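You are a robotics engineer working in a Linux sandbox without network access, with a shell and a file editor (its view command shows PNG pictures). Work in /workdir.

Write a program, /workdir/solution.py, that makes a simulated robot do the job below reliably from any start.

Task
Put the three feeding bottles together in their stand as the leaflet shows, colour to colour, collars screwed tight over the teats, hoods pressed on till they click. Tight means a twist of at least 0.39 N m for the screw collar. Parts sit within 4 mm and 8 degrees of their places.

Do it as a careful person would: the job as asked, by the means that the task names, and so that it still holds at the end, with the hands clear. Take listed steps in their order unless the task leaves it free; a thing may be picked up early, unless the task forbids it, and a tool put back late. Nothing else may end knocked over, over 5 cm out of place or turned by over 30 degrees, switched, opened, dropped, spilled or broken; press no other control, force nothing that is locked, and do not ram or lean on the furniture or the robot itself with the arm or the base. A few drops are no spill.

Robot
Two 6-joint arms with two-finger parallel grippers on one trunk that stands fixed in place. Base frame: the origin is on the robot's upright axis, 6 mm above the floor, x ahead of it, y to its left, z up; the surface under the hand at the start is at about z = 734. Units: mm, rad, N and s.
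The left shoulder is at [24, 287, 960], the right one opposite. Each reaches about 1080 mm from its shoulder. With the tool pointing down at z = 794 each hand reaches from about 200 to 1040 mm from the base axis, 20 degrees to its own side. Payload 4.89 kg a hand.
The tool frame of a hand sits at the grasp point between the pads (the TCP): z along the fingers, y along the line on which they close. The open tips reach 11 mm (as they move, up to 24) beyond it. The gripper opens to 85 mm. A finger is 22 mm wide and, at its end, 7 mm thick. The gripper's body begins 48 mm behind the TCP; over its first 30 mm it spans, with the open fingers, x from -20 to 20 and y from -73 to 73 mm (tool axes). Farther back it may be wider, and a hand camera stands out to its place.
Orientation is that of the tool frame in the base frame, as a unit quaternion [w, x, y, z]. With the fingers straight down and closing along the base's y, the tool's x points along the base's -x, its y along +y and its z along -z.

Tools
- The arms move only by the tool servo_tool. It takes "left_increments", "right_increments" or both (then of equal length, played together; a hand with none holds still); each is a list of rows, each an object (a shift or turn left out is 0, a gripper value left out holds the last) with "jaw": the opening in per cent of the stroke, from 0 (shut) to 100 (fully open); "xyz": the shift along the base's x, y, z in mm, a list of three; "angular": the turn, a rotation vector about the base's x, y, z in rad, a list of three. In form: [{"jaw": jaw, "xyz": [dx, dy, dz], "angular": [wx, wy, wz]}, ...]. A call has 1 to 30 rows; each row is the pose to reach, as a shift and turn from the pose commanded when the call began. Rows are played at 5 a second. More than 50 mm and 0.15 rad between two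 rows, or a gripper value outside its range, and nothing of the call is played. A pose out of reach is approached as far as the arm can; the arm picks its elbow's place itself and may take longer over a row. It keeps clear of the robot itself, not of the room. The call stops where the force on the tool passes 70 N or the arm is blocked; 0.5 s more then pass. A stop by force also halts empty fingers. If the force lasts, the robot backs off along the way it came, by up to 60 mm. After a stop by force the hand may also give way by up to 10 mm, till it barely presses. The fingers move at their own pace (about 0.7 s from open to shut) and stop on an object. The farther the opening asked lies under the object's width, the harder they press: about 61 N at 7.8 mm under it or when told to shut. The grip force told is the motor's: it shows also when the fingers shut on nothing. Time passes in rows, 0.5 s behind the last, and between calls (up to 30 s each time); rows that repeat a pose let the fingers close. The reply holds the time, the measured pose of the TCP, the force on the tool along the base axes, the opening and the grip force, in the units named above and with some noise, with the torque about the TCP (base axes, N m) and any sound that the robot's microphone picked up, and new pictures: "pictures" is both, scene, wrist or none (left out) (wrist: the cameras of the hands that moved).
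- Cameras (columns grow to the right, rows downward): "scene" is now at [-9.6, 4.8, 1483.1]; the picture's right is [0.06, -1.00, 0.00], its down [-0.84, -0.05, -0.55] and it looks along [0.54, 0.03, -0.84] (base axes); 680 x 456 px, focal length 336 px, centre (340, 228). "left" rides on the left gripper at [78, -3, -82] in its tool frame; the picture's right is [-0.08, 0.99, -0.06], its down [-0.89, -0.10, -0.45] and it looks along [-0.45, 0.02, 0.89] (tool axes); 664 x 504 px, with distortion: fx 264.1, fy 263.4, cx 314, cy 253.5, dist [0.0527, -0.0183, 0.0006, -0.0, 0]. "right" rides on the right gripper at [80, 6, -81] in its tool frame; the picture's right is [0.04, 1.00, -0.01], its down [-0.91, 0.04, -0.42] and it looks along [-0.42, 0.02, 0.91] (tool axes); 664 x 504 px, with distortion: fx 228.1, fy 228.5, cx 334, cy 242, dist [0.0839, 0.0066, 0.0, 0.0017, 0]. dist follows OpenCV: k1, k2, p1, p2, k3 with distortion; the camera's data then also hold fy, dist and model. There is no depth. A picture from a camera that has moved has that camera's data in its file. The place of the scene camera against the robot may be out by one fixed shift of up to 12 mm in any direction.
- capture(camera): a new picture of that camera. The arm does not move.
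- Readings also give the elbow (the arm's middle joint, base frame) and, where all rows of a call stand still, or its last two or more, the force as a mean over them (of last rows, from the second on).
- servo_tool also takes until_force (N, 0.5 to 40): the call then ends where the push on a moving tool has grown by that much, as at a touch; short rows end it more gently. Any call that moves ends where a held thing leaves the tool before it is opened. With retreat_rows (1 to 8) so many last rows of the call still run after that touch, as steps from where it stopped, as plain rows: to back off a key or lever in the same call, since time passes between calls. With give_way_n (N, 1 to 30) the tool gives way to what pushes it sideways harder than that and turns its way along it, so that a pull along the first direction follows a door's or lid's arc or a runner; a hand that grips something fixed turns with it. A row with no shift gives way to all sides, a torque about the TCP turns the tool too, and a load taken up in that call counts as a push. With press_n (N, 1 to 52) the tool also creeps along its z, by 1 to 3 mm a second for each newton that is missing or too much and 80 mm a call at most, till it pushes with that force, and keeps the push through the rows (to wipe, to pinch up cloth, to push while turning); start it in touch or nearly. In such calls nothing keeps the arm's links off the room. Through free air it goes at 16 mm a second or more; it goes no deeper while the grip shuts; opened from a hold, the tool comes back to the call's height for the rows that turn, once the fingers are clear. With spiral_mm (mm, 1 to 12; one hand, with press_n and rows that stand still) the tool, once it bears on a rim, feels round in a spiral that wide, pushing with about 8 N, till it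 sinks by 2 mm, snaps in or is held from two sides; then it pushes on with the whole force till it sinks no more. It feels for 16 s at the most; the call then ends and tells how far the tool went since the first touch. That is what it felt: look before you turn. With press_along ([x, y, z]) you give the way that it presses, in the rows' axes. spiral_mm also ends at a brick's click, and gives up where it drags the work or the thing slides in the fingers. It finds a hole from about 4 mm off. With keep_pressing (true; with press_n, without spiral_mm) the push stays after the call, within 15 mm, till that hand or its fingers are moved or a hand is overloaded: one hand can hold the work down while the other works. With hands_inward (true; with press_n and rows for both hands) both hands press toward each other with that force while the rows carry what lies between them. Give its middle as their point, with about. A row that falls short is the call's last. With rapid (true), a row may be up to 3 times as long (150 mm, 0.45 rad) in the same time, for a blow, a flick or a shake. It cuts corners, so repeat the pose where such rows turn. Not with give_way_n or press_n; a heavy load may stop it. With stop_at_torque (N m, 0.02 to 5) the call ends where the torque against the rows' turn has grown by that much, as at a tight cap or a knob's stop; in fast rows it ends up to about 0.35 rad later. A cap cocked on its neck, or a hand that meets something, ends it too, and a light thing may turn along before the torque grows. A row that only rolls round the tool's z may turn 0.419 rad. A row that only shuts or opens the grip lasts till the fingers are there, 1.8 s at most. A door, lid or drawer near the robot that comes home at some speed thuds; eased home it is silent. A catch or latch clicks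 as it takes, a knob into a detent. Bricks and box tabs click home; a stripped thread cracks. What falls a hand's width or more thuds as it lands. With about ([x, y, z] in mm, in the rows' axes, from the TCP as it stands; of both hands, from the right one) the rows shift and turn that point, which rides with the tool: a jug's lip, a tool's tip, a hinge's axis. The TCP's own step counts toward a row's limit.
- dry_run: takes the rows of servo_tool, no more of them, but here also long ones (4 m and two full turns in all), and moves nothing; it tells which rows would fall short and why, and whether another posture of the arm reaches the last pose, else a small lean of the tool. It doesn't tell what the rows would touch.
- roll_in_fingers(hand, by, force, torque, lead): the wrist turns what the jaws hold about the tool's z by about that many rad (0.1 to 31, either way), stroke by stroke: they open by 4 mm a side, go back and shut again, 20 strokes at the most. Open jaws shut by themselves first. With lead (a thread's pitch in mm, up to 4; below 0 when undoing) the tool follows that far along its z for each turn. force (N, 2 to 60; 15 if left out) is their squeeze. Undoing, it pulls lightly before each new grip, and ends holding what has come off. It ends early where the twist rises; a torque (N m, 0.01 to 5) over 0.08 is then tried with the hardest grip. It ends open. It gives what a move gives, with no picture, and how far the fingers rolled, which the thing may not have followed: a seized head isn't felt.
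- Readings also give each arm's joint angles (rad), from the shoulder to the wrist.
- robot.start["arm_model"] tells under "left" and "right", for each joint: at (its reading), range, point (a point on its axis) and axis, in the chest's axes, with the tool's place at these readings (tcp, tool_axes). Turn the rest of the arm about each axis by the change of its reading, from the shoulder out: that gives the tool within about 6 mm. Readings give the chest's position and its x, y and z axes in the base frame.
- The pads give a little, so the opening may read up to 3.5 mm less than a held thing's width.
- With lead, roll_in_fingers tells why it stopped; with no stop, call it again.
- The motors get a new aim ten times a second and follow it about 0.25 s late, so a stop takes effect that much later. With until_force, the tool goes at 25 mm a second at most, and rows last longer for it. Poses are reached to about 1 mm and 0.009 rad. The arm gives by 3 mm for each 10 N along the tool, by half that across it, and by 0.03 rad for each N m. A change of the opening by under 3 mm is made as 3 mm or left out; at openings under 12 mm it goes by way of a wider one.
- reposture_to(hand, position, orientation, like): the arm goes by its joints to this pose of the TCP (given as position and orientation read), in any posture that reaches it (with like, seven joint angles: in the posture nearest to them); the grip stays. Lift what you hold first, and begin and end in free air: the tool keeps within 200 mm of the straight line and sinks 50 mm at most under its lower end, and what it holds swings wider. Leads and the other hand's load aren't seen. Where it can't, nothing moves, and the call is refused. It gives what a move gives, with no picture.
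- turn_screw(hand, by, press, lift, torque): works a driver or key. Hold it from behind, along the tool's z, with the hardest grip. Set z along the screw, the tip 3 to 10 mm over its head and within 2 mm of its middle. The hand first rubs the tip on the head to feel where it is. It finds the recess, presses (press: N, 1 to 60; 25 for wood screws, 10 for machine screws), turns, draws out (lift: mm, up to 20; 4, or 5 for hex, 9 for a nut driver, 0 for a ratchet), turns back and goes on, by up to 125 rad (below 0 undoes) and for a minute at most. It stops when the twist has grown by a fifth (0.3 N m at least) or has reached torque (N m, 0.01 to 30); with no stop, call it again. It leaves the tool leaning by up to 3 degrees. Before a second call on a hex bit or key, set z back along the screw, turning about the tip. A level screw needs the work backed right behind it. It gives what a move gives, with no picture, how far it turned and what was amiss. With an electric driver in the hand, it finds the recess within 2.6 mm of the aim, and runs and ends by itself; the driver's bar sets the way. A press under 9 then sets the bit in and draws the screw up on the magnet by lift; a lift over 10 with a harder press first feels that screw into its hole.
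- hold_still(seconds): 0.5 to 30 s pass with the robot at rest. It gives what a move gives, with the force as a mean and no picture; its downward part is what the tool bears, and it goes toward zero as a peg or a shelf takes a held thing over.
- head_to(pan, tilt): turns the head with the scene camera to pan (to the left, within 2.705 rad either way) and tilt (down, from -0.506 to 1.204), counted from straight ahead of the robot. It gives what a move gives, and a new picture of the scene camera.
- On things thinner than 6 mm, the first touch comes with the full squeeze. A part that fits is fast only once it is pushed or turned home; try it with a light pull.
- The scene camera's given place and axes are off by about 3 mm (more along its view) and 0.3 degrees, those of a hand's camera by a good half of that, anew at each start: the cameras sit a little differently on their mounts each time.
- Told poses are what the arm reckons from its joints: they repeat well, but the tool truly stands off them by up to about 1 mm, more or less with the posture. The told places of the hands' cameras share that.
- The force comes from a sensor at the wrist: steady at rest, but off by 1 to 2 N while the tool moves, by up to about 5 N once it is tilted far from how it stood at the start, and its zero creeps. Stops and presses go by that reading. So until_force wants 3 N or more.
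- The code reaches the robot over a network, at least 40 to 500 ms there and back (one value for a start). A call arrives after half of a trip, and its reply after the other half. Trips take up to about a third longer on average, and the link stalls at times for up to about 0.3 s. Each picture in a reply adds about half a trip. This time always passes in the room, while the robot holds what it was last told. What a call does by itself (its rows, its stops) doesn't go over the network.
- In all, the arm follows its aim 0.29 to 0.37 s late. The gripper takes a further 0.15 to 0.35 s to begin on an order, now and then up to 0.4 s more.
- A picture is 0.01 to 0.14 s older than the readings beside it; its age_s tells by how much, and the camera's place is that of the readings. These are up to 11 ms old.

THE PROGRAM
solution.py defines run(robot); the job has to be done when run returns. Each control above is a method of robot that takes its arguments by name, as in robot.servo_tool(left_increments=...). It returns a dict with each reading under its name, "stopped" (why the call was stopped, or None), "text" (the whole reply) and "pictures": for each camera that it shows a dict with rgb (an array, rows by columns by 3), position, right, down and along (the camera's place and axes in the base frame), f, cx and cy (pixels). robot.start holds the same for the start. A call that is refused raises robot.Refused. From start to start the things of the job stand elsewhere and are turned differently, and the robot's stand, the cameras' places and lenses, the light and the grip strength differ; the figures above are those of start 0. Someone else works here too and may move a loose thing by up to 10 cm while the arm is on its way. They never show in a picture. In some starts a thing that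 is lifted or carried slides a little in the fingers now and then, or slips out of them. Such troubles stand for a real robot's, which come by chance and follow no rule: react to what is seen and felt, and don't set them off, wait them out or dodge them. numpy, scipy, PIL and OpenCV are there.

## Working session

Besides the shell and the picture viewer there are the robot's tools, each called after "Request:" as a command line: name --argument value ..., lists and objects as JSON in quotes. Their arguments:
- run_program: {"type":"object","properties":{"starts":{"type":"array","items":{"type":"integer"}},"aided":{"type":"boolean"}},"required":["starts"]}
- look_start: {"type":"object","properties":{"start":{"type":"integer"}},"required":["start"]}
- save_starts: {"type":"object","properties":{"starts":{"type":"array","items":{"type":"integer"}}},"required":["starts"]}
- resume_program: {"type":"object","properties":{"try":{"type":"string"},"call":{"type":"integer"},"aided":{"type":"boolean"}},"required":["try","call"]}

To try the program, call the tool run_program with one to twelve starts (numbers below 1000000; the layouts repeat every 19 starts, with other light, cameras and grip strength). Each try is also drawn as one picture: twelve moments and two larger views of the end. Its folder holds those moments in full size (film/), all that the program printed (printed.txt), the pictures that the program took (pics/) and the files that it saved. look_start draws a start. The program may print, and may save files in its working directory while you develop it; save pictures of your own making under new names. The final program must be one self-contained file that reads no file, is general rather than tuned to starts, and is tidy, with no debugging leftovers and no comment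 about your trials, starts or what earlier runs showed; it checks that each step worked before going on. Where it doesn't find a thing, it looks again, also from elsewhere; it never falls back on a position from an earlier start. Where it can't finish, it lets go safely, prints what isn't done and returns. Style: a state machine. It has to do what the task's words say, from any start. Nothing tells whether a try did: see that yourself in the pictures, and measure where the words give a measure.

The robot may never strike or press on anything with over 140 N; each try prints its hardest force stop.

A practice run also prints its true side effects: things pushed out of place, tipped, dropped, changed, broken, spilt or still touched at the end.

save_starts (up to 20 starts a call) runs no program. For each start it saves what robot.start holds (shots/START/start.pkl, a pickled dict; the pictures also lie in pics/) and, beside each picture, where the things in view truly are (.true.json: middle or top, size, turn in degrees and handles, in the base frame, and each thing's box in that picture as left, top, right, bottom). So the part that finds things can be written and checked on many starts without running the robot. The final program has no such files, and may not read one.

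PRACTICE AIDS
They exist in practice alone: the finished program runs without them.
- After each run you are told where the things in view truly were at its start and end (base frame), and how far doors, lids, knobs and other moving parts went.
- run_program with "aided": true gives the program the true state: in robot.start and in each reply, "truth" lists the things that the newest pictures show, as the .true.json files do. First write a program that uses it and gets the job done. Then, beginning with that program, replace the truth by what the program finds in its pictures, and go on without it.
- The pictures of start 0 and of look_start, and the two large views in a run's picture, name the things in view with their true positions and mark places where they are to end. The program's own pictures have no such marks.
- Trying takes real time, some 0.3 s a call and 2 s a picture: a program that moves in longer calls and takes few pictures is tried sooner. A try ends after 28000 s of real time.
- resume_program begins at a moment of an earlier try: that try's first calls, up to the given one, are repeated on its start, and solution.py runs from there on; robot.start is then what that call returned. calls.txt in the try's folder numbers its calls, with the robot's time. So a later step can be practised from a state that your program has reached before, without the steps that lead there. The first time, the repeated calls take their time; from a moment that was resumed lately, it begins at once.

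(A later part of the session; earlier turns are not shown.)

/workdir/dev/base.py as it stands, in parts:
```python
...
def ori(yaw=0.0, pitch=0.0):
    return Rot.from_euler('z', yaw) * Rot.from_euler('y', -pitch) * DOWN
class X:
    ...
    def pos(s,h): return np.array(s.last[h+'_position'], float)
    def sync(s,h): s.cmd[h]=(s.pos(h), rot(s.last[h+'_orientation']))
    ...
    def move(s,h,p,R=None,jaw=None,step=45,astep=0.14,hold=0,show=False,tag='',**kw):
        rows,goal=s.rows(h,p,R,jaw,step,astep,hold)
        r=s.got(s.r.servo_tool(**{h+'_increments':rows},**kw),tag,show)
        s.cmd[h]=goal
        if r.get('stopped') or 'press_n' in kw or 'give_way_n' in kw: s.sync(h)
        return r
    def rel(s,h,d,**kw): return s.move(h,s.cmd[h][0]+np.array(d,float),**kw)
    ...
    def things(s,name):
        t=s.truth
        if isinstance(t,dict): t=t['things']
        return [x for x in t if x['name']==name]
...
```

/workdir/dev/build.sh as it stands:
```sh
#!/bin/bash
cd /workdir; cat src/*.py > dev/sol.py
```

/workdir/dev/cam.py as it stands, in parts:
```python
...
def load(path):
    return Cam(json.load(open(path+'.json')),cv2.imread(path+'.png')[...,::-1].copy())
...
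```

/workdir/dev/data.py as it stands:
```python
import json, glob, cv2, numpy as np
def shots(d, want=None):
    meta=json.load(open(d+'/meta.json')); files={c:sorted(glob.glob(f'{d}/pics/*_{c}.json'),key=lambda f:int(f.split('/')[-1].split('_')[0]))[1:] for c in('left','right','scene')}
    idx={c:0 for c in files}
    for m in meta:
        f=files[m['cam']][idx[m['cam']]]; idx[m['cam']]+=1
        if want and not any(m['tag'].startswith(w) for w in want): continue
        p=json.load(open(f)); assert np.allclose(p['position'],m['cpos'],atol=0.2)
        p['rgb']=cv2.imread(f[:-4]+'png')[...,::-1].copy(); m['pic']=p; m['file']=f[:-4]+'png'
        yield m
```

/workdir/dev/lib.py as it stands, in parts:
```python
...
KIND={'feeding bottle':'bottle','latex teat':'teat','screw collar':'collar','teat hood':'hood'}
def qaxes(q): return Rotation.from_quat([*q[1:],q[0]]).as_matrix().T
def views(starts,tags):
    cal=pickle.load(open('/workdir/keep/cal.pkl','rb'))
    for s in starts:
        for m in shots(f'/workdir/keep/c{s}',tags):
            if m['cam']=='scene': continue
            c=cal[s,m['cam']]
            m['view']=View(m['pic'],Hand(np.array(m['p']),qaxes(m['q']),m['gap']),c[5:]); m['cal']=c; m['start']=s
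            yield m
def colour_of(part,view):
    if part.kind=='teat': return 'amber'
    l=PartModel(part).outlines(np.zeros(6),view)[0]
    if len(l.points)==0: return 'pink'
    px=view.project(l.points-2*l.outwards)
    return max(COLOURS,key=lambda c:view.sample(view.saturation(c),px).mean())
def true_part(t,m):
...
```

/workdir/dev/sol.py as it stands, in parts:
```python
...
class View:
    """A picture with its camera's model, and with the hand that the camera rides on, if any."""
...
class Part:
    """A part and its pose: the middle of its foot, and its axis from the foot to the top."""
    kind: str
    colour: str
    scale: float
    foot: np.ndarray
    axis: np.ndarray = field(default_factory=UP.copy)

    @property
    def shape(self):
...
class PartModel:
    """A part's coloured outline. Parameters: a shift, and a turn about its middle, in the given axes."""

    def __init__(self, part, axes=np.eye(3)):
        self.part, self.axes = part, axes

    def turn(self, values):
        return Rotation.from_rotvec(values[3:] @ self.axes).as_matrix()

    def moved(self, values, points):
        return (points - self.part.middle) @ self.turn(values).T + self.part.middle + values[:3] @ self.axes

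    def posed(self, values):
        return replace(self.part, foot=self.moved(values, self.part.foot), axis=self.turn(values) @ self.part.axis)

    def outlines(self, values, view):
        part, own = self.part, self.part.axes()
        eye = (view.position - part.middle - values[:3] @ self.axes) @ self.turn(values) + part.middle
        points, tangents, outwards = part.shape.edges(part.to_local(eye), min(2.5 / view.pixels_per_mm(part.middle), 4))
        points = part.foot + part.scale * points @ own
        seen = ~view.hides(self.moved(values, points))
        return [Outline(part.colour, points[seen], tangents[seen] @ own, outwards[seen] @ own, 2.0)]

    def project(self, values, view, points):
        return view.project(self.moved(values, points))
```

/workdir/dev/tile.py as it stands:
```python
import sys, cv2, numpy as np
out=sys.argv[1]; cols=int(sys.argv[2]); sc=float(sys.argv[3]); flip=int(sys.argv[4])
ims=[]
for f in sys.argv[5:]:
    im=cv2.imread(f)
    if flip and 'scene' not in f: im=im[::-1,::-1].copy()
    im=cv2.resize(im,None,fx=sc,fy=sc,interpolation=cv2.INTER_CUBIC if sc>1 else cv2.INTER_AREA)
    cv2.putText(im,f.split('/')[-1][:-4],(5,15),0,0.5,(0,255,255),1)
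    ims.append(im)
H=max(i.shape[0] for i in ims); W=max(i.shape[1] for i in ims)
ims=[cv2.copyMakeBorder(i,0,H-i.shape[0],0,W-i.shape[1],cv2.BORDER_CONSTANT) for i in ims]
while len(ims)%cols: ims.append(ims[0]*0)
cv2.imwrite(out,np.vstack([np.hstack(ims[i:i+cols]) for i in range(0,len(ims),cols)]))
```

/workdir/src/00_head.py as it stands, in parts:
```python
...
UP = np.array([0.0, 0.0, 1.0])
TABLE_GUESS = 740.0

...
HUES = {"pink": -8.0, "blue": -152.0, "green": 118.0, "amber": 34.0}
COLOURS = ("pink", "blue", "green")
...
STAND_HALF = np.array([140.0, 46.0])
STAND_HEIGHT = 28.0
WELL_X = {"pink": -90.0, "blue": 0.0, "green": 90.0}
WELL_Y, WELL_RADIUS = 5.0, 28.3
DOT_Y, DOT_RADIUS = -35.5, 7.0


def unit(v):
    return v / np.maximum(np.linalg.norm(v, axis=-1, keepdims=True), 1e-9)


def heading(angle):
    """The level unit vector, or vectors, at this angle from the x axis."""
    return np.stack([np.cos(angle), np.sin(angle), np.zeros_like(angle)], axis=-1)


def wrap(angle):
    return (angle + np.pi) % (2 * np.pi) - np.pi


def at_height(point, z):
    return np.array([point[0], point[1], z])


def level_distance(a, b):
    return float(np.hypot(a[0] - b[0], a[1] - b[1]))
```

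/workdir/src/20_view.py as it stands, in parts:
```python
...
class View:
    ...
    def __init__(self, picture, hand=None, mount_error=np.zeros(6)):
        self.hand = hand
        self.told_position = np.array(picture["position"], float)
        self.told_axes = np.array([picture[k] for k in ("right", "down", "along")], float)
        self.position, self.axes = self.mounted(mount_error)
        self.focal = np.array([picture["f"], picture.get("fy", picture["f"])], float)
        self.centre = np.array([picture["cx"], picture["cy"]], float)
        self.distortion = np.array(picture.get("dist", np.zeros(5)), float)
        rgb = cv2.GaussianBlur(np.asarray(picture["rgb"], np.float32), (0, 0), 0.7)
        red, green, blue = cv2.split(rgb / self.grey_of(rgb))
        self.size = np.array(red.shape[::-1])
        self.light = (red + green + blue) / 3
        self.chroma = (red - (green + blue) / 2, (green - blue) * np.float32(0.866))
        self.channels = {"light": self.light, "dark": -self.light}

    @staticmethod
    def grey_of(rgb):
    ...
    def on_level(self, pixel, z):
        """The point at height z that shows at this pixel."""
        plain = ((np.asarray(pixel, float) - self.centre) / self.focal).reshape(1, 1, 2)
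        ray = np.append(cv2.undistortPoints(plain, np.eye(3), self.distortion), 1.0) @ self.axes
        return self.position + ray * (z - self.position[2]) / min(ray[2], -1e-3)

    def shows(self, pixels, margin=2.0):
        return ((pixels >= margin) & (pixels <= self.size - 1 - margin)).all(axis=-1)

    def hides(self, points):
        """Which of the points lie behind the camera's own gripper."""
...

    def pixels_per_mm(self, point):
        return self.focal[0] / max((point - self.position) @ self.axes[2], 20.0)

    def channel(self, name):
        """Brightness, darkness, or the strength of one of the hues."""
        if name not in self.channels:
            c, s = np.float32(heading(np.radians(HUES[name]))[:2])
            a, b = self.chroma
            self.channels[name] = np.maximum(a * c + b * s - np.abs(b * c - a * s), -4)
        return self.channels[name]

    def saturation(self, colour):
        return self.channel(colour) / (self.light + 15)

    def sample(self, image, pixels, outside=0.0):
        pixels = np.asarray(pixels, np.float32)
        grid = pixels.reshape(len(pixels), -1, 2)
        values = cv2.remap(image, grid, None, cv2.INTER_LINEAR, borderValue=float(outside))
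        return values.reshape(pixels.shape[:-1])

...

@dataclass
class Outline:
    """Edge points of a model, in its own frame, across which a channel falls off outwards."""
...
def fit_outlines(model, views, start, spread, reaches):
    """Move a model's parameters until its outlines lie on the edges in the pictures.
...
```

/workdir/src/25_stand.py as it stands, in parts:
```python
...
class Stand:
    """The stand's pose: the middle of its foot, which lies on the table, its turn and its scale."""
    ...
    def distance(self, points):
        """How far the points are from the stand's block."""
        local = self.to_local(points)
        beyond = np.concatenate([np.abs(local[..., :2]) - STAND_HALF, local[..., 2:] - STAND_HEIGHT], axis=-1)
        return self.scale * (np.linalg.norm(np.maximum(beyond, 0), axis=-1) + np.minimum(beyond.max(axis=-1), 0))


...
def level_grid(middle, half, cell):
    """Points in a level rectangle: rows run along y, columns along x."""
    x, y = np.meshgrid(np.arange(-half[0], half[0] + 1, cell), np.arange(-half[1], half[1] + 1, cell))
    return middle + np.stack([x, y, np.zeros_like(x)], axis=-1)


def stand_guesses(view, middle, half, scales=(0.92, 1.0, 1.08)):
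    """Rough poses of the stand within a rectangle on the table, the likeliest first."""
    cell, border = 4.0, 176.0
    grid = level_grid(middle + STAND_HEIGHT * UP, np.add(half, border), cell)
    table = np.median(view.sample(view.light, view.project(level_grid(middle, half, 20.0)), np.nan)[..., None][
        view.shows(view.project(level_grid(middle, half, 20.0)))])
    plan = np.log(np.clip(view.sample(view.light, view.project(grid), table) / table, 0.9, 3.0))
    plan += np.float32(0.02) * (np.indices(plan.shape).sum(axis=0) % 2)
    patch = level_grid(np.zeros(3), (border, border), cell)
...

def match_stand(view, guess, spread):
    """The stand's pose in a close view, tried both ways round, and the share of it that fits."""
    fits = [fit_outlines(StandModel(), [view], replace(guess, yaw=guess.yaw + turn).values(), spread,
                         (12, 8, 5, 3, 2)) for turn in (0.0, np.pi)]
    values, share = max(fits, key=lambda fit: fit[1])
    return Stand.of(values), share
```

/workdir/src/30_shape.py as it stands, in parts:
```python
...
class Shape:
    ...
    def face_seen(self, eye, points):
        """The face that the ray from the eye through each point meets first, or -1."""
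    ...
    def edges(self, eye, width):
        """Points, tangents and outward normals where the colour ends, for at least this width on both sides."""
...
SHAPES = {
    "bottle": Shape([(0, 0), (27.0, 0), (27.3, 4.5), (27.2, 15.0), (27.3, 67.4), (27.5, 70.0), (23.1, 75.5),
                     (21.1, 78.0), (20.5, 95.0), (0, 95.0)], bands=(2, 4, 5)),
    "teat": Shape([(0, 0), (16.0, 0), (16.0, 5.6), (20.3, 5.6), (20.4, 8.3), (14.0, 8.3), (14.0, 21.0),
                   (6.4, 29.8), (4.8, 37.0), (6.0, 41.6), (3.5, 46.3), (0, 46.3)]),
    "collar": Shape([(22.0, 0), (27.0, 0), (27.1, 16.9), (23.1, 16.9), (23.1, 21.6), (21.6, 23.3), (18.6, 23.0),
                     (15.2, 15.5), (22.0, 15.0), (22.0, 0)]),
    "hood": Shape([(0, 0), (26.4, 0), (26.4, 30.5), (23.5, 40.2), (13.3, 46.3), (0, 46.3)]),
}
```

View /tmp/a.png

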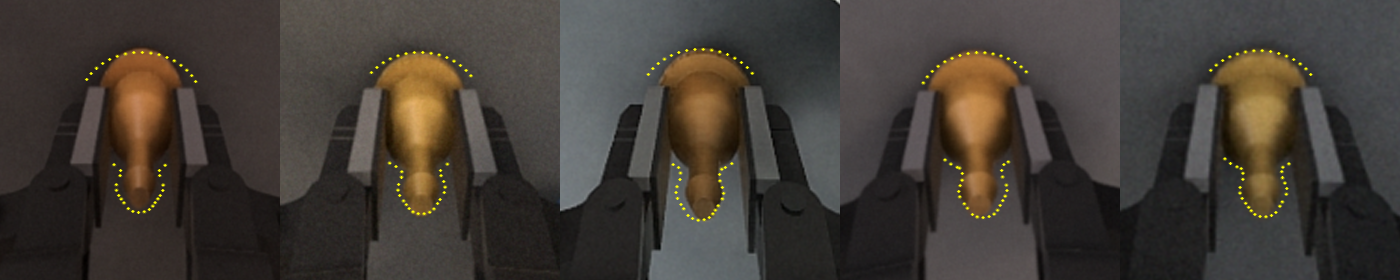

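```bash
cd /workdir && python3 - <<'E'
p='/workdir/src/30_shape.py'; s=open(p).read()
s=s.replace('(26.4, 0), (26.4, 30.5), (23.5, 40.2), (13.3, 46.3), (0, 46.3)','(26.4, 0), (26.5, 30.0), (23.7, 39.8), (13.5, 46.4), (0, 46.4)'); open(p,'w').write(s)
p='/workdir/src/20_view.py'; s=open(p).read()
s=s.replace('''    def saturation(self, colour):
        return self.channel(colour) / (self.light + 15)
''','''    def tint(self, colour):
        """From 0 to 1, how plainly each pixel has this colour and no other."""
        if colour not in self.tints:
            strength = self.channel(colour)
            strongest = strength >= np.max([self.channel(other) for other in HUES], axis=0)
            full = 0.45 if colour == "amber" else 0.22
            self.tints[colour] = np.clip(1.25 * strength * strongest / (self.light + 15) / full - 0.25, 0, 1)
        return self.tints[colour]

    def blobs(self, colour, z):
        """The middle pixels of the patches of this colour that could be a part at height z."""
        _, _, stats, middles = cv2.connectedComponentsWithStats(np.uint8(self.tint(colour) > 0.45))
        return [middle for middle, area in zip(middles[1:], stats[1:, cv2.CC_STAT_AREA])
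                if area > 15 and 60 < area / self.pixels_per_mm(self.on_level(middle, z)) ** 2 < 12000]
''').replace('''"dark": -self.light}
''','''"dark": -self.light}
        self.tints = {}
''').replace('''@dataclass
class Outline:''','''def correlate(image, pattern, window):
    """The normalised correlation with a pattern, within its window, at each place in an image."""
    image, window = np.float32(image), np.float32(window)
    pattern = np.float32(window * (pattern - (pattern * window).sum() / window.sum()))
    match, total, squares = (cv2.matchTemplate(a, b, cv2.TM_CCORR)
                             for a, b in ((image, pattern), (image, window), (image ** 2, window)))
    variance = squares - total ** 2 / window.sum() + 0.01 * window.sum()
    return match / np.sqrt(variance * (pattern ** 2).sum() + 1e-6)


@dataclass
class Outline:''')
open(p,'w').write(s)
p='/workdir/src/25_stand.py'; s=open(p).read()
a=s.index('def stand_guesses'); b=s.index('def match_stand')
s=s[:a]+'''def usual_light(view, grid):
    """The median brightness of a view over a grid of points."""
    pixels = view.project(grid)
    return np.median(np.append(view.sample(view.light, pixels)[view.shows(pixels)], 1.0))


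def stand_guesses(view, middle, half, scales=(0.92, 1.0, 1.08)):
    """Rough poses of the stand within a rectangle on the table, the likeliest first."""
    cell, border = 4.0, 176.0
    grid = level_grid(middle + STAND_HEIGHT * UP, np.add(half, border), cell)
    table = usual_light(view, level_grid(middle, half, 20.0))
    plan = np.log(np.clip(view.sample(view.light, view.project(grid), table) / table, 0.9, 3.0))
    patch = level_grid(np.zeros(3), (border, border), cell)
    guesses = []
    for scale, yaw in product(scales, np.arange(0, np.pi, np.pi / 36)):
        local = Stand(np.zeros(3), yaw, scale).to_local(patch)
        outside = (np.abs(local[..., :2]) - STAND_HALF).max(axis=-1)
        in_well = np.min([np.hypot(local[..., 0] - x, local[..., 1]) for x in WELL_X.values()], axis=0) < WELL_RADIUS
        match = correlate(plan, (outside < 0) - 0.6 * in_well, outside < 22)
        row, column = np.unravel_index(match.argmax(), match.shape)
        foot = at_height(grid[row + len(patch) // 2, column + len(patch) // 2], middle[2])
        guesses.append((float(match.max()), Stand(foot, yaw, scale)))
    distinct = []
    for match, stand in sorted(guesses, key=lambda guess: -guess[0]):
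        if match > 0.4 and all(level_distance(stand.foot, other.foot) > 120 for other in distinct):
            distinct.append(stand)
    return distinct


'''+s[b:]
open(p,'w').write(s)
E
cat > src/35_part.py <<'E'
@dataclass(eq=False)
class Part:
    """A part and its pose: the middle of its foot, and its axis from the foot to the top."""
    kind: str
    colour: str
    scale: float
    foot: np.ndarray
    axis: np.ndarray = field(default_factory=UP.copy)

    @property
    def shape(self):
        return SHAPES[self.kind]

    @property
    def radius(self):
        return self.scale * self.shape.radius

    @property
    def height(self):
        return self.scale * self.shape.height

    @property
    def middle(self):
        return self.foot + self.axis * self.height / 2

    @property
    def tilt(self):
        return float(np.arccos(np.clip(self.axis[2], -1, 1)))

    def extent(self, sign):
        """The height of its highest (1) or lowest (-1) point."""
        reach = self.shape.corners @ [np.sin(self.tilt), sign * self.axis[2]]
        return self.foot[2] + sign * self.scale * reach.max()

    def resting(self, place, axis=UP):
        """The same part with its middle over a place, lying on that place's level."""
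        turned = replace(self, foot=place - axis * self.height / 2, axis=axis)
        return replace(turned, foot=turned.foot + (place[2] - turned.extent(-1)) * UP)

    def axes(self):
        side = unit(np.cross(self.axis, np.eye(3)[np.abs(self.axis).argmin()]))
        return np.array([side, np.cross(self.axis, side), self.axis])

    def to_local(self, points):
        return (points - self.foot) @ self.axes().T / self.scale

    def distance(self, points):
        """How far the points are from the cylinder round the part."""
        along = (points - self.middle) @ self.axis
        across = np.sqrt(np.abs(((points - self.middle) ** 2).sum(axis=-1) - along ** 2))
        return box_distance(np.stack([across - self.radius, np.abs(along) - self.height / 2], axis=-1))


class PartModel:
    """A part's coloured outline. Parameters: a shift, and a turn about its middle, in the given axes.

    squash is the share of its width, along the second of these axes, that a grip leaves it.
    """

    def __init__(self, part, axes=np.eye(3), squash=1.0):
        self.part, self.axes = part, axes
        self.squash = axes.T @ np.diag([1.0, squash, 1.0]) @ axes

    def turn(self, values):
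        return Rotation.from_rotvec(values[3:] @ self.axes).as_matrix()

    def moved(self, values, points):
        middle = self.part.middle
        return (points - middle) @ self.squash @ self.turn(values).T + middle + values[:3] @ self.axes

    def posed(self, values):
        return replace(self.part, foot=self.moved(values, self.part.foot), axis=self.turn(values) @ self.part.axis)

    def outlines(self, values, view):
        part, own = self.part, self.part.axes()
        eye = (view.position - part.middle - values[:3] @ self.axes) @ self.turn(values) @ np.linalg.inv(self.squash)
        width = min(2.5 / view.pixels_per_mm(part.middle), 4.0)
        points, tangents, outwards = part.shape.edges(part.to_local(eye + part.middle), width)
        points = part.foot + part.scale * points @ own
        seen = ~view.hides(self.moved(values, points))
        return [Outline(part.colour, points[seen], tangents[seen] @ own, outwards[seen] @ own, 2.0)]

    def project(self, values, view, points):
        return view.project(self.moved(values, points))

    def fit(self, views, spread, reaches=(6, 4, 2, 2)):
        """The part as the pictures show it, and the share of its outline that fits."""
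        values, share = fit_outlines(self, views, np.zeros(6), spread, reaches)
        return self.posed(values), share


def compare(part, view, slack=0.0):
    """How like the picture the part is, at the best place within slack on its level, and the part there."""
    cell = 2.5
    sight = unit(part.middle - view.position)
    across = unit(np.cross(sight, view.axes[1]))
    own, more = int((np.hypot(part.radius, part.height / 2) + 8) / cell), int(slack / cell)
    steps = cell * np.arange(-own - more, own + more + 1)
    grid = part.middle + np.stack(np.meshgrid(steps, steps), axis=-1) @ [across, np.cross(sight, across)]
    inner = grid[more:len(grid) - more, more:len(grid) - more]
    faces = part.shape.face_seen(part.to_local(view.position), part.to_local(inner).reshape(-1, 3))
    faces = faces.reshape(inner.shape[:2])
    seen = view.sees(inner)
    if seen[faces >= 0].sum() <= 0.7 * (faces >= 0).sum():
        return None, part
    window = cv2.dilate(np.uint8(faces >= 0), cv2.getStructuringElement(cv2.MORPH_ELLIPSE, (9, 9))) * seen
    pattern = cv2.GaussianBlur(np.float32(np.isin(faces, part.shape.bands)), (0, 0), 0.6)
    tint = cv2.GaussianBlur(view.sample(view.tint(part.colour), view.project(grid)), (0, 0), 0.5)
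    match = correlate(tint, pattern, window)
    row, column = np.unravel_index(match.argmax(), match.shape)
    middle = view.on_level(view.project(grid[row + own, column + own]), part.middle[2])
    return float(match.max()), replace(part, foot=part.foot + middle - part.middle)


def likeness(part, views):
    """How like the part is in the views that show it. The worst third may have it covered, and is left out."""
    scores = [compare(part, view)[0] for view in views if view.sees(part.middle)]
    scores = sorted(score for score in scores if score is not None)
    return float(np.mean(scores[len(scores) // 3:])) if len(scores) > 1 else 0.85 * sum(scores)


def resting_axes(kind):
    """The ways in which a part can lie, upright first, as one list of axes for each tilt."""
    return [[np.cos(tilt) * UP + np.sin(tilt) * heading(yaw)
             for yaw in np.linspace(0, 2 * np.pi, 12 if np.sin(tilt) > 0.1 else 1, endpoint=False)]
            for tilt in np.radians(RESTING_TILTS[kind])]


def sightings(wanted, views, table, known, tipped):
    """Loose parts like the wanted ones that the views show and no known part explains, the likeliest first."""
    blobs = [(view, colour, pixel) for view in views for colour in HUES
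             if any(part.colour == colour for part in wanted) for pixel in view.blobs(colour, table + 25)]
    blobs.sort(key=lambda blob: abs(level_distance(blob[0].on_level(blob[2], table), blob[0].position) - 120))
    found = []
    for view, colour, pixel in blobs:
        ray = np.linspace(view.on_level(pixel, table), view.on_level(pixel, table + 160), 40)
        sure = known + [part for score, part in found if score > 0.8]
        if not on_table(ray[0]) or any(p.colour == colour and p.distance(ray).min() < 2 for p in sure):
            continue
        for part in (part for part in wanted if part.colour == colour):
            for axes in resting_axes(part.kind)[:None if tipped else 1]:
                tries = []
                for axis in axes:
                    level = part.resting(ray[0], axis).middle[2]
                    guess = part.resting(at_height(view.on_level(pixel, level), table), axis)
                    tries.append(compare(guess, view, part.height / 2.5))
                score, guess = max(tries, key=lambda one: one[0] or 0)
                if (score or 0) > 0.55:
                    showing = [other for other in views if other.sees(guess.middle)]
                    guess, _ = PartModel(guess).fit(showing, [5, 5, 0, 0, 0, 0.2], (4, 2))
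                    found.append((likeness(guess, showing), guess))
    return sorted((one for one in found if one[0] > 0.6), key=lambda one: -one[0])


E
python3 - <<'E'
p='/workdir/src/20_view.py'; s=open(p).read()
s=s.replace('''    def pixels_per_mm(''','''    def sees(self, points):
        return self.shows(self.project(points)) & ~self.hides(points)

    def pixels_per_mm('''); open(p,'w').write(s)
p='/workdir/src/00_head.py'; s=open(p).read()
s=s.replace('''DOT_Y, DOT_RADIUS = -35.5, 7.0
''','''DOT_Y, DOT_RADIUS = -35.5, 7.0

# The tilts, in degrees, at which each kind of part can come to rest.
RESTING_TILTS = {"bottle": (0, 90, 180), "teat": (0, 52, 113), "collar": (0, 90, 180), "hood": (0, 90, 180)}
''')+'''def on_table(point):
    """Whether a point lies in the area ahead of the robot where things are looked for."""
    return 180 < point[0] < 1050 and abs(point[1]) < 780


def box_distance(beyond):
    """The signed distance from a box, given how far a point lies beyond each pair of its faces."""
    return np.linalg.norm(np.maximum(beyond, 0), axis=-1) + np.minimum(beyond.max(axis=-1), 0)


'''
open(p,'w').write(s)
p='/workdir/src/25_stand.py'; s=open(p).read()
s=s.replace("self.scale * (np.linalg.norm(np.maximum(beyond, 0), axis=-1) + np.minimum(beyond.max(axis=-1), 0))","self.scale * box_distance(beyond)"); open(p,'w').write(s)
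E
sed -i 's/view.saturation(c)/view.tint(c)/' dev/lib.py
cat > dev/t7.py <<'E'
from lib import *
for s in (1,4,6,7,11,15):
    ms=list(views([s],['survey','calib'])); ms=[ms[i] for i in (0,1,6,7,3,9)]; c=ms[0]['cal']
    truth=json.load(open(f'../shots/{s}/pics/000_scene.true.json'))['things']
    wanted=[Part(k,col,c[4],np.zeros(3)) for k in('bottle','collar','hood') for col in COLOURS]+[Part('teat','amber',c[4],np.zeros(3))]
    for tipped in (False,True):
        t=time.time(); f=sightings(wanted,[m['view'] for m in ms],c[2],[],tipped); t=time.time()-t
        good={};bad=[]
        for sc,p in f:
            i=min(range(len(truth)),key=lambda i:level_distance(truth[i]['centre'],p.middle)); d=level_distance(truth[i]['centre'],p.middle)
            if d<6 and KIND.get(truth[i]['name'])==p.kind and p.tilt<.1: good.setdefault(i,f'{p.kind[0]}{sc:.2f}/{d:.1f}')
            else: bad.append(f'{p.kind[0]}{np.degrees(p.tilt):.0f}:{sc:.2f}@{truth[i]["name"][-4:]}{d:.0f}'+('' if i in good and d<30 else '!'))
        print(s,round(t,1),len(good),*good.values(),'\n    BAD',*bad[:10])
E
dev/build.sh; cd dev; python3 t7.py
```

```text
1 1.6 11 h0.96/0.4 t0.95/1.7 t0.95/2.2 t0.95/1.1 h0.94/1.1 h0.93/1.8 b0.89/0.7 c0.89/1.0 b0.88/0.1 b0.76/1.0 c0.66/1.5 
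    BAD c0:0.72@hood1 h0:0.70@llar5 c0:0.70@hood2 h0:0.65@llar11 c0:0.61@flet61!
1 12.8 11 h0.96/0.4 t0.95/1.7 t0.95/2.2 t0.95/1.1 h0.94/1.1 h0.93/1.8 b0.89/0.7 c0.89/1.0 b0.88/0.1 b0.76/1.0 c0.66/1.5 
    BAD h180:0.90@hood13 h90:0.89@hood6 h90:0.87@hood15 h180:0.83@hood1 h180:0.83@hood4 t52:0.82@teat17 t113:0.81@teat6 c180:0.80@llar0 t113:0.78@teat10 t52:0.77@teat15
4 2.2 12 t0.97/0.6 h0.96/0.7 h0.95/0.2 t0.95/1.2 h0.95/0.3 c0.93/0.5 c0.93/0.2 b0.92/2.4 b0.88/1.6 t0.81/0.2 c0.77/0.7 b0.75/0.8 
    BAD h0:0.72@llar1 c0:0.69@hood1 h0:0.64@llar1 h0:0.64@llar8 c0:0.62@hood1 c0:0.60@hood2
4 15.6 12 t0.97/0.6 h0.96/0.7 h0.95/0.2 t0.95/1.2 h0.95/0.3 c0.93/0.5 c0.93/0.2 b0.92/2.4 b0.88/1.6 t0.81/0.2 c0.77/0.7 b0.75/0.8 
    BAD h90:0.83@hood10 c180:0.82@llar1 t52:0.82@teat15 t52:0.81@teat17 h180:0.80@hood7 h90:0.79@hood10 c180:0.79@llar1 t113:0.78@teat8 h90:0.77@hood6 t113:0.76@teat8
6 2.1 12 t0.96/0.3 t0.96/0.9 t0.96/3.9 h0.96/1.0 c0.96/1.1 h0.95/1.4 h0.94/4.0 c0.93/0.4 c0.91/1.2 b0.90/3.9 b0.78/0.9 b0.78/0.4 
    BAD c0:0.77@hood1 h0:0.75@llar1 h0:0.73@llar1 h0:0.72@llar2 c0:0.69@hood2 c0:0.63@hood1
6 14.4 12 t0.96/0.3 t0.96/0.9 t0.96/3.9 h0.96/1.0 c0.96/1.1 h0.95/1.4 h0.94/4.0 c0.93/0.4 c0.91/1.2 b0.90/3.9 b0.78/0.9 b0.78/0.4 
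    BAD c180:0.93@llar6 h180:0.93@hood7 h180:0.89@hood7 h90:0.89@hood10 c180:0.87@llar1 c180:0.87@llar0 h90:0.87@hood9 t52:0.85@teat13 t113:0.84@teat8 t113:0.83@teat11
7 1.5 11 t0.97/0.2 h0.93/1.1 b0.91/0.5 b0.91/1.4 c0.90/1.6 b0.89/0.4 h0.83/3.0 t0.82/1.2 c0.82/0.3 t0.81/0.9 c0.73/1.2 
    BAD h0:0.76@llar2 c0:0.71@hood1 c0:0.66@hood1 h0:0.63@llar9
7 13.6 11 t0.97/0.2 h0.93/1.1 b0.91/0.5 b0.91/1.4 c0.90/1.6 b0.89/0.4 h0.83/3.0 t0.82/1.2 c0.82/0.3 t0.81/0.9 c0.73/1.2 
    BAD c180:0.83@llar1 t52:0.79@teat18 t113:0.77@teat7 t52:0.76@teat18 t113:0.76@teat9 h0:0.76@llar2 h90:0.76@hood8 t113:0.73@teat9 c180:0.72@llar3 c180:0.72@hood4
11 1.3 12 h0.97/0.7 t0.95/1.9 t0.95/1.0 c0.94/1.0 c0.94/0.6 h0.94/1.1 t0.93/3.1 c0.91/2.0 b0.89/0.2 b0.86/0.9 b0.83/0.3 h0.77/1.4 
    BAD h0:0.78@llar3 h0:0.74@llar1 h0:0.73@llar1 c0:0.67@hood0 c0:0.65@hood0 c0:0.63@hood0
11 9.1 12 h0.97/0.7 t0.95/1.9 t0.95/1.0 c0.94/1.0 c0.94/0.6 h0.94/1.1 t0.93/3.1 c0.91/2.0 b0.89/0.2 b0.86/0.9 b0.83/0.3 h0.77/1.4 
    BAD h180:0.89@hood6 t52:0.88@teat15 c180:0.88@llar5 h90:0.87@hood7 c180:0.86@llar2 c180:0.86@llar1 h90:0.85@hood5 t113:0.83@teat8 t52:0.82@teat15 t113:0.82@teat6
15 1.5 12 h0.96/1.2 h0.95/1.2 t0.95/0.6 t0.94/0.2 h0.93/1.0 c0.92/0.5 b0.87/1.4 t0.81/0.3 b0.80/0.9 b0.75/0.4 c0.73/1.2 c0.71/0.5 
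    BAD h0:0.74@llar1 c0:0.72@hood1 c0:0.70@hood2 c0:0.68@hood1 h0:0.66@llar4 h0:0.64@llar1
15 12.7 12 h0.96/1.2 h0.95/1.2 t0.95/0.6 t0.94/0.2 h0.93/1.0 c0.92/0.5 b0.87/1.4 t0.81/0.3 b0.80/0.9 b0.75/0.4 c0.73/1.2 c0.71/0.5 
    BAD h180:0.90@hood6 c180:0.89@llar5 h90:0.88@hood9 t52:0.85@teat16 h90:0.83@hood4 t113:0.83@teat6 h180:0.82@hood2 t52:0.81@teat16 t113:0.79@teat6 h180:0.79@hood1
```

```bash
cd /workdir && cat dev/base.py > solution.py; cat >> solution.py <<'E'
def run(robot):
    x=X(robot); h='right'; Z=x.things('bottle stand')[0]['foot_top_z'][0]
    P=[690,-300]
    x.move(h,[*P,Z+200],ori(1.57,0),jaw=0)
    for th in (30,40,50,60,70,78):
        x.move(h,[*P,Z+160],ori(1.57,np.radians(th)))
        x.move(h,[*P,Z+(80 if th<55 else 130)])
        for k in range(3):
            r=x.move(h,x.cmd[h][0]-[0,0,40],step=1.5,until_force=4)
            if r['stopped']: break
        t=np.radians(th); hh=x.pos(h)[2]-Z
        print(th,'h',round(hh,1),'camera height',round(hh+81*np.cos(t)-80*np.sin(t),1),r['stopped'][:80])
        x.rel(h,[0,0,30]); x.sync(h)
E
```

```text
(no output)
```

Request:
run_program --starts '[0]' --aided true

```text
start 0: the program ran to its end; ended at 97 s after 32 calls; force stops 0; side effects: none; picture: runs/013_start0/film.png
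truly, at the start (base frame, mm): bottle stand middle [534.0, 12.0, 748.0], turned 172.0 degrees; feeding bottle middle [672.0, 296.0, 782.0], turned -142.0 degrees; latex teat middle [550.0, 357.0, 757.0], turned -112.0 degrees; feeding bottle middle [339.0, 105.0, 782.0], turned 34.0 degrees; latex teat middle [301.0, -246.0, 757.0], turned 156.0 degrees; feeding bottle middle [439.0, 453.0, 782.0], turned -79.0 degrees; latex teat middle [424.0, 200.0, 757.0], turned -118.0 degrees; screw collar middle [291.0, -327.0, 745.0], turned -127.0 degrees; teat hood middle [617.0, 125.0, 757.0], turned -6.0 degrees; screw collar middle [552.0, -280.0, 745.0], turned 87.0 degrees; teat hood middle [414.0, -285.0, 757.0], turned -34.0 degrees; screw collar middle [580.0, -211.0, 745.0], turned 10.0 degrees; teat hood middle [408.0, -178.0, 757.0], turned 141.0 degrees; bottle leaflet middle [840.0, 25.0, 866.0], turned -105.0 degrees
truly, at the end (base frame, mm): bottle stand middle [534.0, 12.0, 748.0], turned 172.0 degrees; feeding bottle middle [672.0, 296.0, 782.0], turned -142.0 degrees; latex teat middle [550.0, 357.0, 757.0], turned -112.0 degrees; feeding bottle middle [339.0, 105.0, 782.0], turned 34.0 degrees; latex teat middle [301.0, -246.0, 757.0], turned 156.0 degrees; feeding bottle middle [439.0, 453.0, 782.0], turned -79.0 degrees; latex teat middle [424.0, 200.0, 757.0], turned -118.0 degrees; screw collar middle [291.0, -327.0, 745.0], turned -127.0 degrees; teat hood middle [617.0, 125.0, 757.0], turned -6.0 degrees; screw collar middle [552.0, -280.0, 745.0], turned 87.0 degrees; teat hood middle [414.0, -285.0, 757.0], turned -34.0 degrees; screw collar middle [580.0, -211.0, 745.0], turned 10.0 degrees; teat hood middle [408.0, -178.0, 757.0], turned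 141.0 degrees; bottle leaflet middle [840.0, 25.0, 866.0], turned -105.0 degrees
30 h 26.7 camera height 56.8 stopped in row 11 (right hand): the force on the tool changed by as much as was 
40 h 25.7 camera height 36.3 stopped in row 13 (right hand): the force on the tool changed by as much as was 
50 h 24.0 camera height 14.8 stopped in row 13 (right hand): the force on the tool changed by as much as was 
60 h 34.0 camera height 5.2 stopped in row 13 (right hand): the force on the tool changed by as much as was 
70 h 55.1 camera height 7.6 stopped in row 26 (right hand): the force on the tool changed by as much as was 
78 h 73.0 camera height 11.6 stopped in row 14 (right hand): the force on the tool changed by as much as was
```

```bash
cd /workdir
cat > src/10_hand.py <<'E'
# ---------------------------------------------------------------- the robot's geometry

def finger_reach(gap):
    """How far the fingertips stand beyond the TCP at this opening."""
    return np.sqrt(57.15 ** 2 - (gap / 2 - 5) ** 2) - 32.3


@dataclass(eq=False)
class Hand:
    """A pose of a gripper: the TCP, the tool's axes as rows, and the opening."""
    position: np.ndarray
    axes: np.ndarray
    gap: float

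    @classmethod
    def at(cls, position, yaw, pitch=0.0, gap=FULL_GAP):
        """Fingers down, closing on the level, the camera facing along yaw. pitch swings the tips that way."""
        ahead, c, s = heading(yaw), np.cos(pitch), np.sin(pitch)
        axes = [-c * ahead - s * UP, heading(yaw + np.pi / 2), s * ahead - c * UP]
        return cls(np.array(position, float), np.array(axes), gap)

    @property
    def yaw(self):
        return float(np.arctan2(-self.axes[1, 0], self.axes[1, 1]))

    @property
    def pitch(self):
        return float(np.arctan2(-self.axes[0, 2], -self.axes[2, 2]))

    def shifted(self, shift):
        return replace(self, position=self.position + shift)

    def turned(self, angle):
        return Hand.at(self.position, self.yaw + angle, self.pitch, self.gap)

    def to_local(self, points):
        return (points - self.position) @ self.axes.T

    def to_base(self, local):
        return self.position + local @ self.axes

    def spheres(self):
        """Spheres, as rows of centre and radius, that wrap the fingers, the body and the camera."""
        half, tip = self.gap / 2, finger_reach(self.gap)
        finger = np.array([(6, half + 3, tip - 5, 5.5), (-6, half + 3, tip - 5, 5.5), (5, half + 6, tip - 20, 8),
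                           (-5, half + 6, tip - 20, 8), (0, half + 11, tip - 34, 14), (0, half + 15, tip - 52, 19)])
        body = [(0, 0, -68, 21), (0, 28, -68, 21), (0, -28, -68, 21), (0, 0, -108, 40), (0, 0, -145, 42),
                (0, 0, -190, 42), (55, 0, -100, 17), (84, 0, -98, 18)]
        local = np.vstack([finger, finger * [1, -1, 1, 1], body])
        return np.column_stack([self.to_base(local[:, :3]), local[:, 3]])


class Linkage:
    """The geometry of one arm, with its elbow up and its wrist as it starts."""
    UPPER_ARM, FOREARM, OFFSET, WRIST, TOOL = 425.0, 392.0, 134.0, 100.0, 242.0
    SPAN = (135.0, 808.0)
    ROLL = 2.95

    def __init__(self, base):
        self.base = base
        self.inwards = -np.sign(base[1])

    def azimuth(self, hand):
        """The direction in which the arm extends. It is also the yaw in the middle of the wrist's range."""
        x, y, _ = hand.position - self.TOOL * hand.axes[2] - self.base
        return float(np.arctan2(y, x) - self.inwards * np.arcsin(self.OFFSET / max(np.hypot(x, y), self.OFFSET)))

    def unwound_yaw(self, hand):
        return self.azimuth(hand) + wrap(hand.yaw - self.azimuth(hand))

    def wrist(self, hand):
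        """The wrist's place in the arm's plane, that plane's normal, and the wrist's middle axis."""
        aside = heading(self.azimuth(hand) + np.pi / 2)
        back = unit(np.cross(aside, hand.axes[2]))
        aside *= self.inwards
        return hand.position - self.TOOL * hand.axes[2] + self.WRIST * back - self.OFFSET * aside, aside, back

    def slack(self, hand):
        """Roughly how many mm a pose lies within the arm's reach; negative beyond it."""
        wrist, aside, back = self.wrist(hand)
        span = np.linalg.norm(wrist - self.base)
        ahead = (wrist - self.base) @ heading(self.azimuth(hand))
        roll = np.arccos(np.clip(hand.axes[0] @ back, -1, 1))
        bend = np.arccos(min(abs(hand.axes[2] @ aside), 1.0))
        return float(min(self.SPAN[1] - span, span - self.SPAN[0], ahead - 90,
                         300 * (self.ROLL - roll), 300 * (bend - 0.3)))

    def spheres(self, hand):
        """Spheres that wrap the forearm, the wrist and the hand."""
        wrist, aside, back = self.wrist(hand)
        span, along = np.linalg.norm(wrist - self.base), unit(wrist - self.base)
        foot = (self.UPPER_ARM ** 2 - self.FOREARM ** 2 + span ** 2) / (2 * span)
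        rise = np.sqrt(max(self.UPPER_ARM ** 2 - foot ** 2, 0.0))
        elbow = self.base + foot * along + rise * unit(UP - along[2] * along)
        bend = wrist + self.OFFSET * aside
        centres = np.vstack([np.linspace(elbow, wrist, 10), wrist + np.outer([-15, 35, 85], aside),
                             bend + np.outer([20, -20, -60, -100], back),
                             hand.position - (self.TOOL + 22) * hand.axes[2]])
        return np.vstack([np.column_stack([centres, np.full(len(centres), 47.0)]), hand.spheres()])


def gap_between(spheres, others):
    apart = np.linalg.norm(spheres[:, None, :3] - others[None, :, :3], axis=-1)
    return float((apart - spheres[:, None, 3] - others[None, :, 3]).min())


E
cat > src/27_leaflet.py <<'E'
@dataclass
class Leaflet:
    """The card that leans back on the table: the middle of its front edge, the way it leans, and half its width."""
    foot: np.ndarray
    yaw: float
    half_width: float
    DEPTH, HEIGHT, LEAN = 230.0, 300.0, 0.5

    def to_local(self, points):
        return (points - self.foot) @ np.array([heading(self.yaw), heading(self.yaw + np.pi / 2), UP]).T

    def distance(self, points):
        back, aside, up = np.moveaxis(self.to_local(points), -1, 0)
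        before = up * np.sin(self.LEAN) - back * np.cos(self.LEAN)
        profile = np.max([before, back - self.DEPTH, up - self.HEIGHT], axis=0)
        return box_distance(np.stack([profile, np.abs(aside) - self.half_width], axis=-1)) - 5


def find_leaflet(view, stand):
    """The leaflet, found by its bright front edge and corners against the table, or None."""
    cell, half = 6.0, np.array([222.0, 300.0])
    middle = np.array([700.0, 0.0, stand.foot[2]])
    grid, patch = level_grid(middle, half + (276, 378), cell), level_grid(np.zeros(3), half, cell)
    table = usual_light(view, level_grid(stand.foot, (250, 400), 20.0))
    plan = np.log(np.clip(view.sample(view.light, view.project(grid), table) / table, 1.0, 2.0))
    plan[stand.distance(grid) < 25] = 0.0
    best, leaflet = 0.5, None
    for half_width, yaw in product(np.arange(170, 241, 10.0), np.radians(np.arange(-36, 37, 3))):
        back, aside, _ = np.moveaxis(Leaflet(np.zeros(3), yaw, half_width).to_local(patch), -1, 0)
        beyond = np.abs(aside) - half_width
        match = correlate(plan, (back > 0) & (beyond < 0), (np.abs(back - 10) < 50) & (beyond < 50))
        if match.max() > best:
            row, column = np.unravel_index(match.argmax(), match.shape)
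            foot = grid[row + patch.shape[0] // 2, column + patch.shape[1] // 2]
            best, leaflet = match.max(), Leaflet(foot, yaw, half_width)
    return leaflet


E
sed -i 's/^TABLE_GUESS = 740.0/TABLE_GUESS = 740.0\nFULL_GAP = 85.0/' src/00_head.py
cat > dev/t8.py <<'E'
from lib import *
for s in list(range(19))+[19,38,1007,21,40]:
    d=pickle.load(open(f'../shots/{s}/start.pkl','rb')); T=json.load(open(f'../shots/{s}/pics/000_scene.true.json'))['things']; th=T[0]
    v=View(d['pictures']['scene']); g=stand_guesses(v,np.array([600,0,740.]),(350,500))[0]; g.foot[2]=th['foot_top_z'][0]
    t=time.time(); L=find_leaflet(v,g); t=time.time()-t; lt=[x for x in T if 'leaf' in x['name']]
    o=[s,g.foot[:2]-th['centre'][:2],L and (L.foot[:2],round(np.degrees(L.yaw)),L.half_width)]
    if lt and L:
        lt=lt[0]; y=np.radians(lt['yaw']+90); f=np.array(lt['centre'])-heading(y)*lt['size'][1]/2
        o+=['err',L.to_local(f)[:2],round(np.degrees(y-L.yaw)),lt['size'][0]/2-L.half_width,lt['size']]
    for h in('left','right'):
        am=d['arm_model'][h]; K=Linkage(np.array(am['point'][0])+d['chest position']); H=Hand(np.array(d[h+'_position']),qaxes(d[h+'_orientation']),85)
        o+=[round(np.linalg.norm(K.spheres(H)[0,:3]-d[h+'_elbow'])),round(H.position[2]-g.foot[2])]
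    print(*o)
E
dev/build.sh; cd dev; python3 t8.py
```

```text
0 [-8. -4.] (array([748.,  54.]), -15, np.float64(220.0)) err [ 0.37 -4.2 ] 0 -10.5 [419.0, 192.0, 265.0] 7 354 7 274
1 [-4.  0.] (array([712., 108.]), 6, np.float64(230.0)) err [ 0.99 -0.61] 0 -11.0 [438.0, 201.0, 276.0] 7 330 7 328
2 [-12.  12.] (array([ 976., -204.]), 0, np.float64(170.0)) 7 337 7 296
3 [ 4. -6.] (array([ 760., -162.]), -15, np.float64(220.0)) err [-7.03  2.49] 1 -10.5 [419.0, 192.0, 264.0] 7 332 7 346
4 [ 5. -1.] (array([ 802., -198.]), -3, np.float64(240.0)) err [-15.17   5.6 ] 0 -15.0 [450.0, 206.0, 284.0] 7 296 7 246
5 [-10.   0.] (array([838., -12.]), -15, np.float64(230.0)) err [  0.29 -12.57] 0 -4.0 [452.0, 207.0, 286.0] 7 270 7 336
6 [-13.  10.] (array([ 706., -114.]), -6, np.float64(220.0)) err [ 7.61 -9.8 ] 0 -1.5 [437.0, 200.0, 276.0] 7 244 7 318
7 [12.  3.] (array([706.,  54.]), 3, np.float64(220.0)) err [-12.77  -7.34] 0 -12.0 [416.0, 191.0, 263.0] 8 293 7 328
8 [2. 2.] (array([ 826., -114.]), -9, np.float64(220.0)) err [-5.49 -5.52] 0 -5.5 [429.0, 197.0, 271.0] 7 336 7 254
9 [14. -3.] (array([910., -60.]), 24, np.float64(230.0)) 7 338 7 339
10 [-5.  6.] (array([700.,  36.]), 9, np.float64(220.0)) err [-7.06  0.47] -1 -7.0 [426.0, 196.0, 269.0] 7 323 7 349
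11 [ 4. -6.] (array([820.,   6.]), -3, np.float64(210.0)) err [-12.61   4.29] 0 -4.0 [412.0, 189.0, 261.0] 7 253 7 262
12 [-7.  4.] (array([766., -30.]), -9, np.float64(210.0)) err [ -1.26 -13.27] 2 -11.5 [397.0, 182.0, 251.0] 7 291 7 310
13 [-5. -5.] (array([820.,  96.]), 0, np.float64(210.0)) err [-5.5 -4. ] 0 -12.5 [395.0, 181.0, 250.0] 7 333 7 263
14 [-4.  0.] (array([748.,  54.]), -12, np.float64(200.0)) err [-0.52 -8.15] -1 -4.5 [391.0, 179.0, 247.0] 7 275 7 248
15 [-9. -1.] (array([712.,  60.]), 9, np.float64(230.0)) err [-5.96  0.75] -1 -7.0 [446.0, 204.0, 282.0] 7 292 7 315
16 [-7.  3.] (array([682.,  78.]), 15, np.float64(220.0)) err [-2.68 -5.22] 1 -8.5 [423.0, 194.0, 267.0] 7 309 8 283
17 [ 2. -5.] (array([796., -12.]), 6, np.float64(230.0)) err [-3.67 -1.76] 0 -18.0 [424.0, 194.0, 268.0] 7 347 8 351
18 [-2.  1.] (array([736.,   6.]), -6, np.float64(210.0)) err [-13.39  -1.58] 0 -5.0 [410.0, 188.0, 259.0] 7 313 7 313
19 [-4. -4.] (array([754.,  54.]), -15, np.float64(220.0)) err [-5.42 -5.75] 0 -10.5 [419.0, 192.0, 265.0] 7 274 7 341
38 [ 0. -4.] (array([760.,  60.]), -15, np.float64(220.0)) err [ -9.67 -13.1 ] 0 -10.5 [419.0, 192.0, 265.0] 7 310 7 289
1007 [-8.  8.] (array([748.,  66.]), -15, np.float64(220.0)) err [  3.48 -15.79] 0 -10.5 [419.0, 192.0, 265.0] 7 339 7 264
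21 [-12.  -4.] (array([ 976., -162.]), 0, np.float64(220.0)) 7 316 7 295
40 [-4. 17.] (array([ 976., -126.]), 0, np.float64(210.0)) 7 330 7 272
```

```bash
cd /workdir && python3 dev/tile.py /tmp/a.png 2 1.2 0 shots/2/pics/000_scene.png shots/9/pics/000_scene.png; python3 - <<'E'
import pickle,json
for s in range(19):
    d=pickle.load(open(f'/workdir/shots/{s}/start.pkl','rb')); T=json.load(open(f'/workdir/shots/{s}/pics/000_scene.true.json'))['things']
    print(s,d['left_position'],d['right_position'],d['head pan, tilt'],len(T),end=' | ')
for s in (2,9):
  for c in('left','right'): print([t for t in json.load(open(f'/workdir/shots/{s}/pics/000_{c}.true.json'))['things'] if 'leaf' in t['name']])
E
```

```text
0 [540.2, 149.6, 1087.5] [688.7, -286.3, 1007.6] [0.063, 0.993] 14 | 1 [534.1, 168.6, 1075.5] [649.4, -476.9, 1074.4] [0.194, 0.967] 14 | 2 [628.1, 240.8, 1072.8] [666.1, -242.7, 1032.3] [-0.175, 0.857] 13 | 3 [589.4, 338.6, 1075.8] [538.8, -156.1, 1089.6] [-0.187, 0.941] 14 | 4 [557.7, 55.3, 1032.8] [565.2, -419.8, 983.0] [-0.133, 0.902] 14 | 5 [558.9, 234.7, 1004.5] [663.1, -246.6, 1069.9] [-0.028, 0.913] 14 | 6 [640.6, 193.8, 977.9] [648.9, -269.1, 1051.6] [-0.255, 0.977] 14 | 7 [581.8, 188.1, 1036.1] [590.6, -238.1, 1071.2] [-0.051, 1.037] 14 | 8 [540.3, 148.2, 1080.4] [676.8, -352.6, 998.0] [-0.19, 0.923] 14 | 9 [629.3, 307.7, 1082.6] [573.3, -236.5, 1084.2] [-0.091, 0.88] 13 | 10 [640.6, 229.0, 1057.9] [663.5, -353.6, 1083.7] [-0.04, 0.991] 14 | 11 [694.7, 273.2, 996.1] [698.4, -297.9, 1005.3] [-0.058, 0.904] 14 | 12 [647.3, 388.0, 1030.1] [542.6, -141.2, 1048.7] [0.019, 0.955] 14 | 13 [660.8, 413.2, 1066.3] [579.4, -136.6, 996.4] [0.122, 0.913] 14 | 14 [685.9, 232.4, 1020.3] [667.3, -397.2, 993.5] [-0.026, 0.942] 14 | 15 [629.0, 242.1, 1026.3] [668.8, -431.0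, 1048.9] [-0.007, 0.977] 14 | 16 [575.9, 386.2, 1046.9] [543.8, -136.2, 1021.3] [0.253, 0.984] 14 | 17 [554.8, 80.8, 1088.7] [500.1, -344.9, 1093.3] [-0.154, 0.949] 14 | 18 [593.6, 79.8, 1042.7] [508.3, -400.8, 1043.2] [-0.126, 0.97] 14 | []
[]
[]
[]
```

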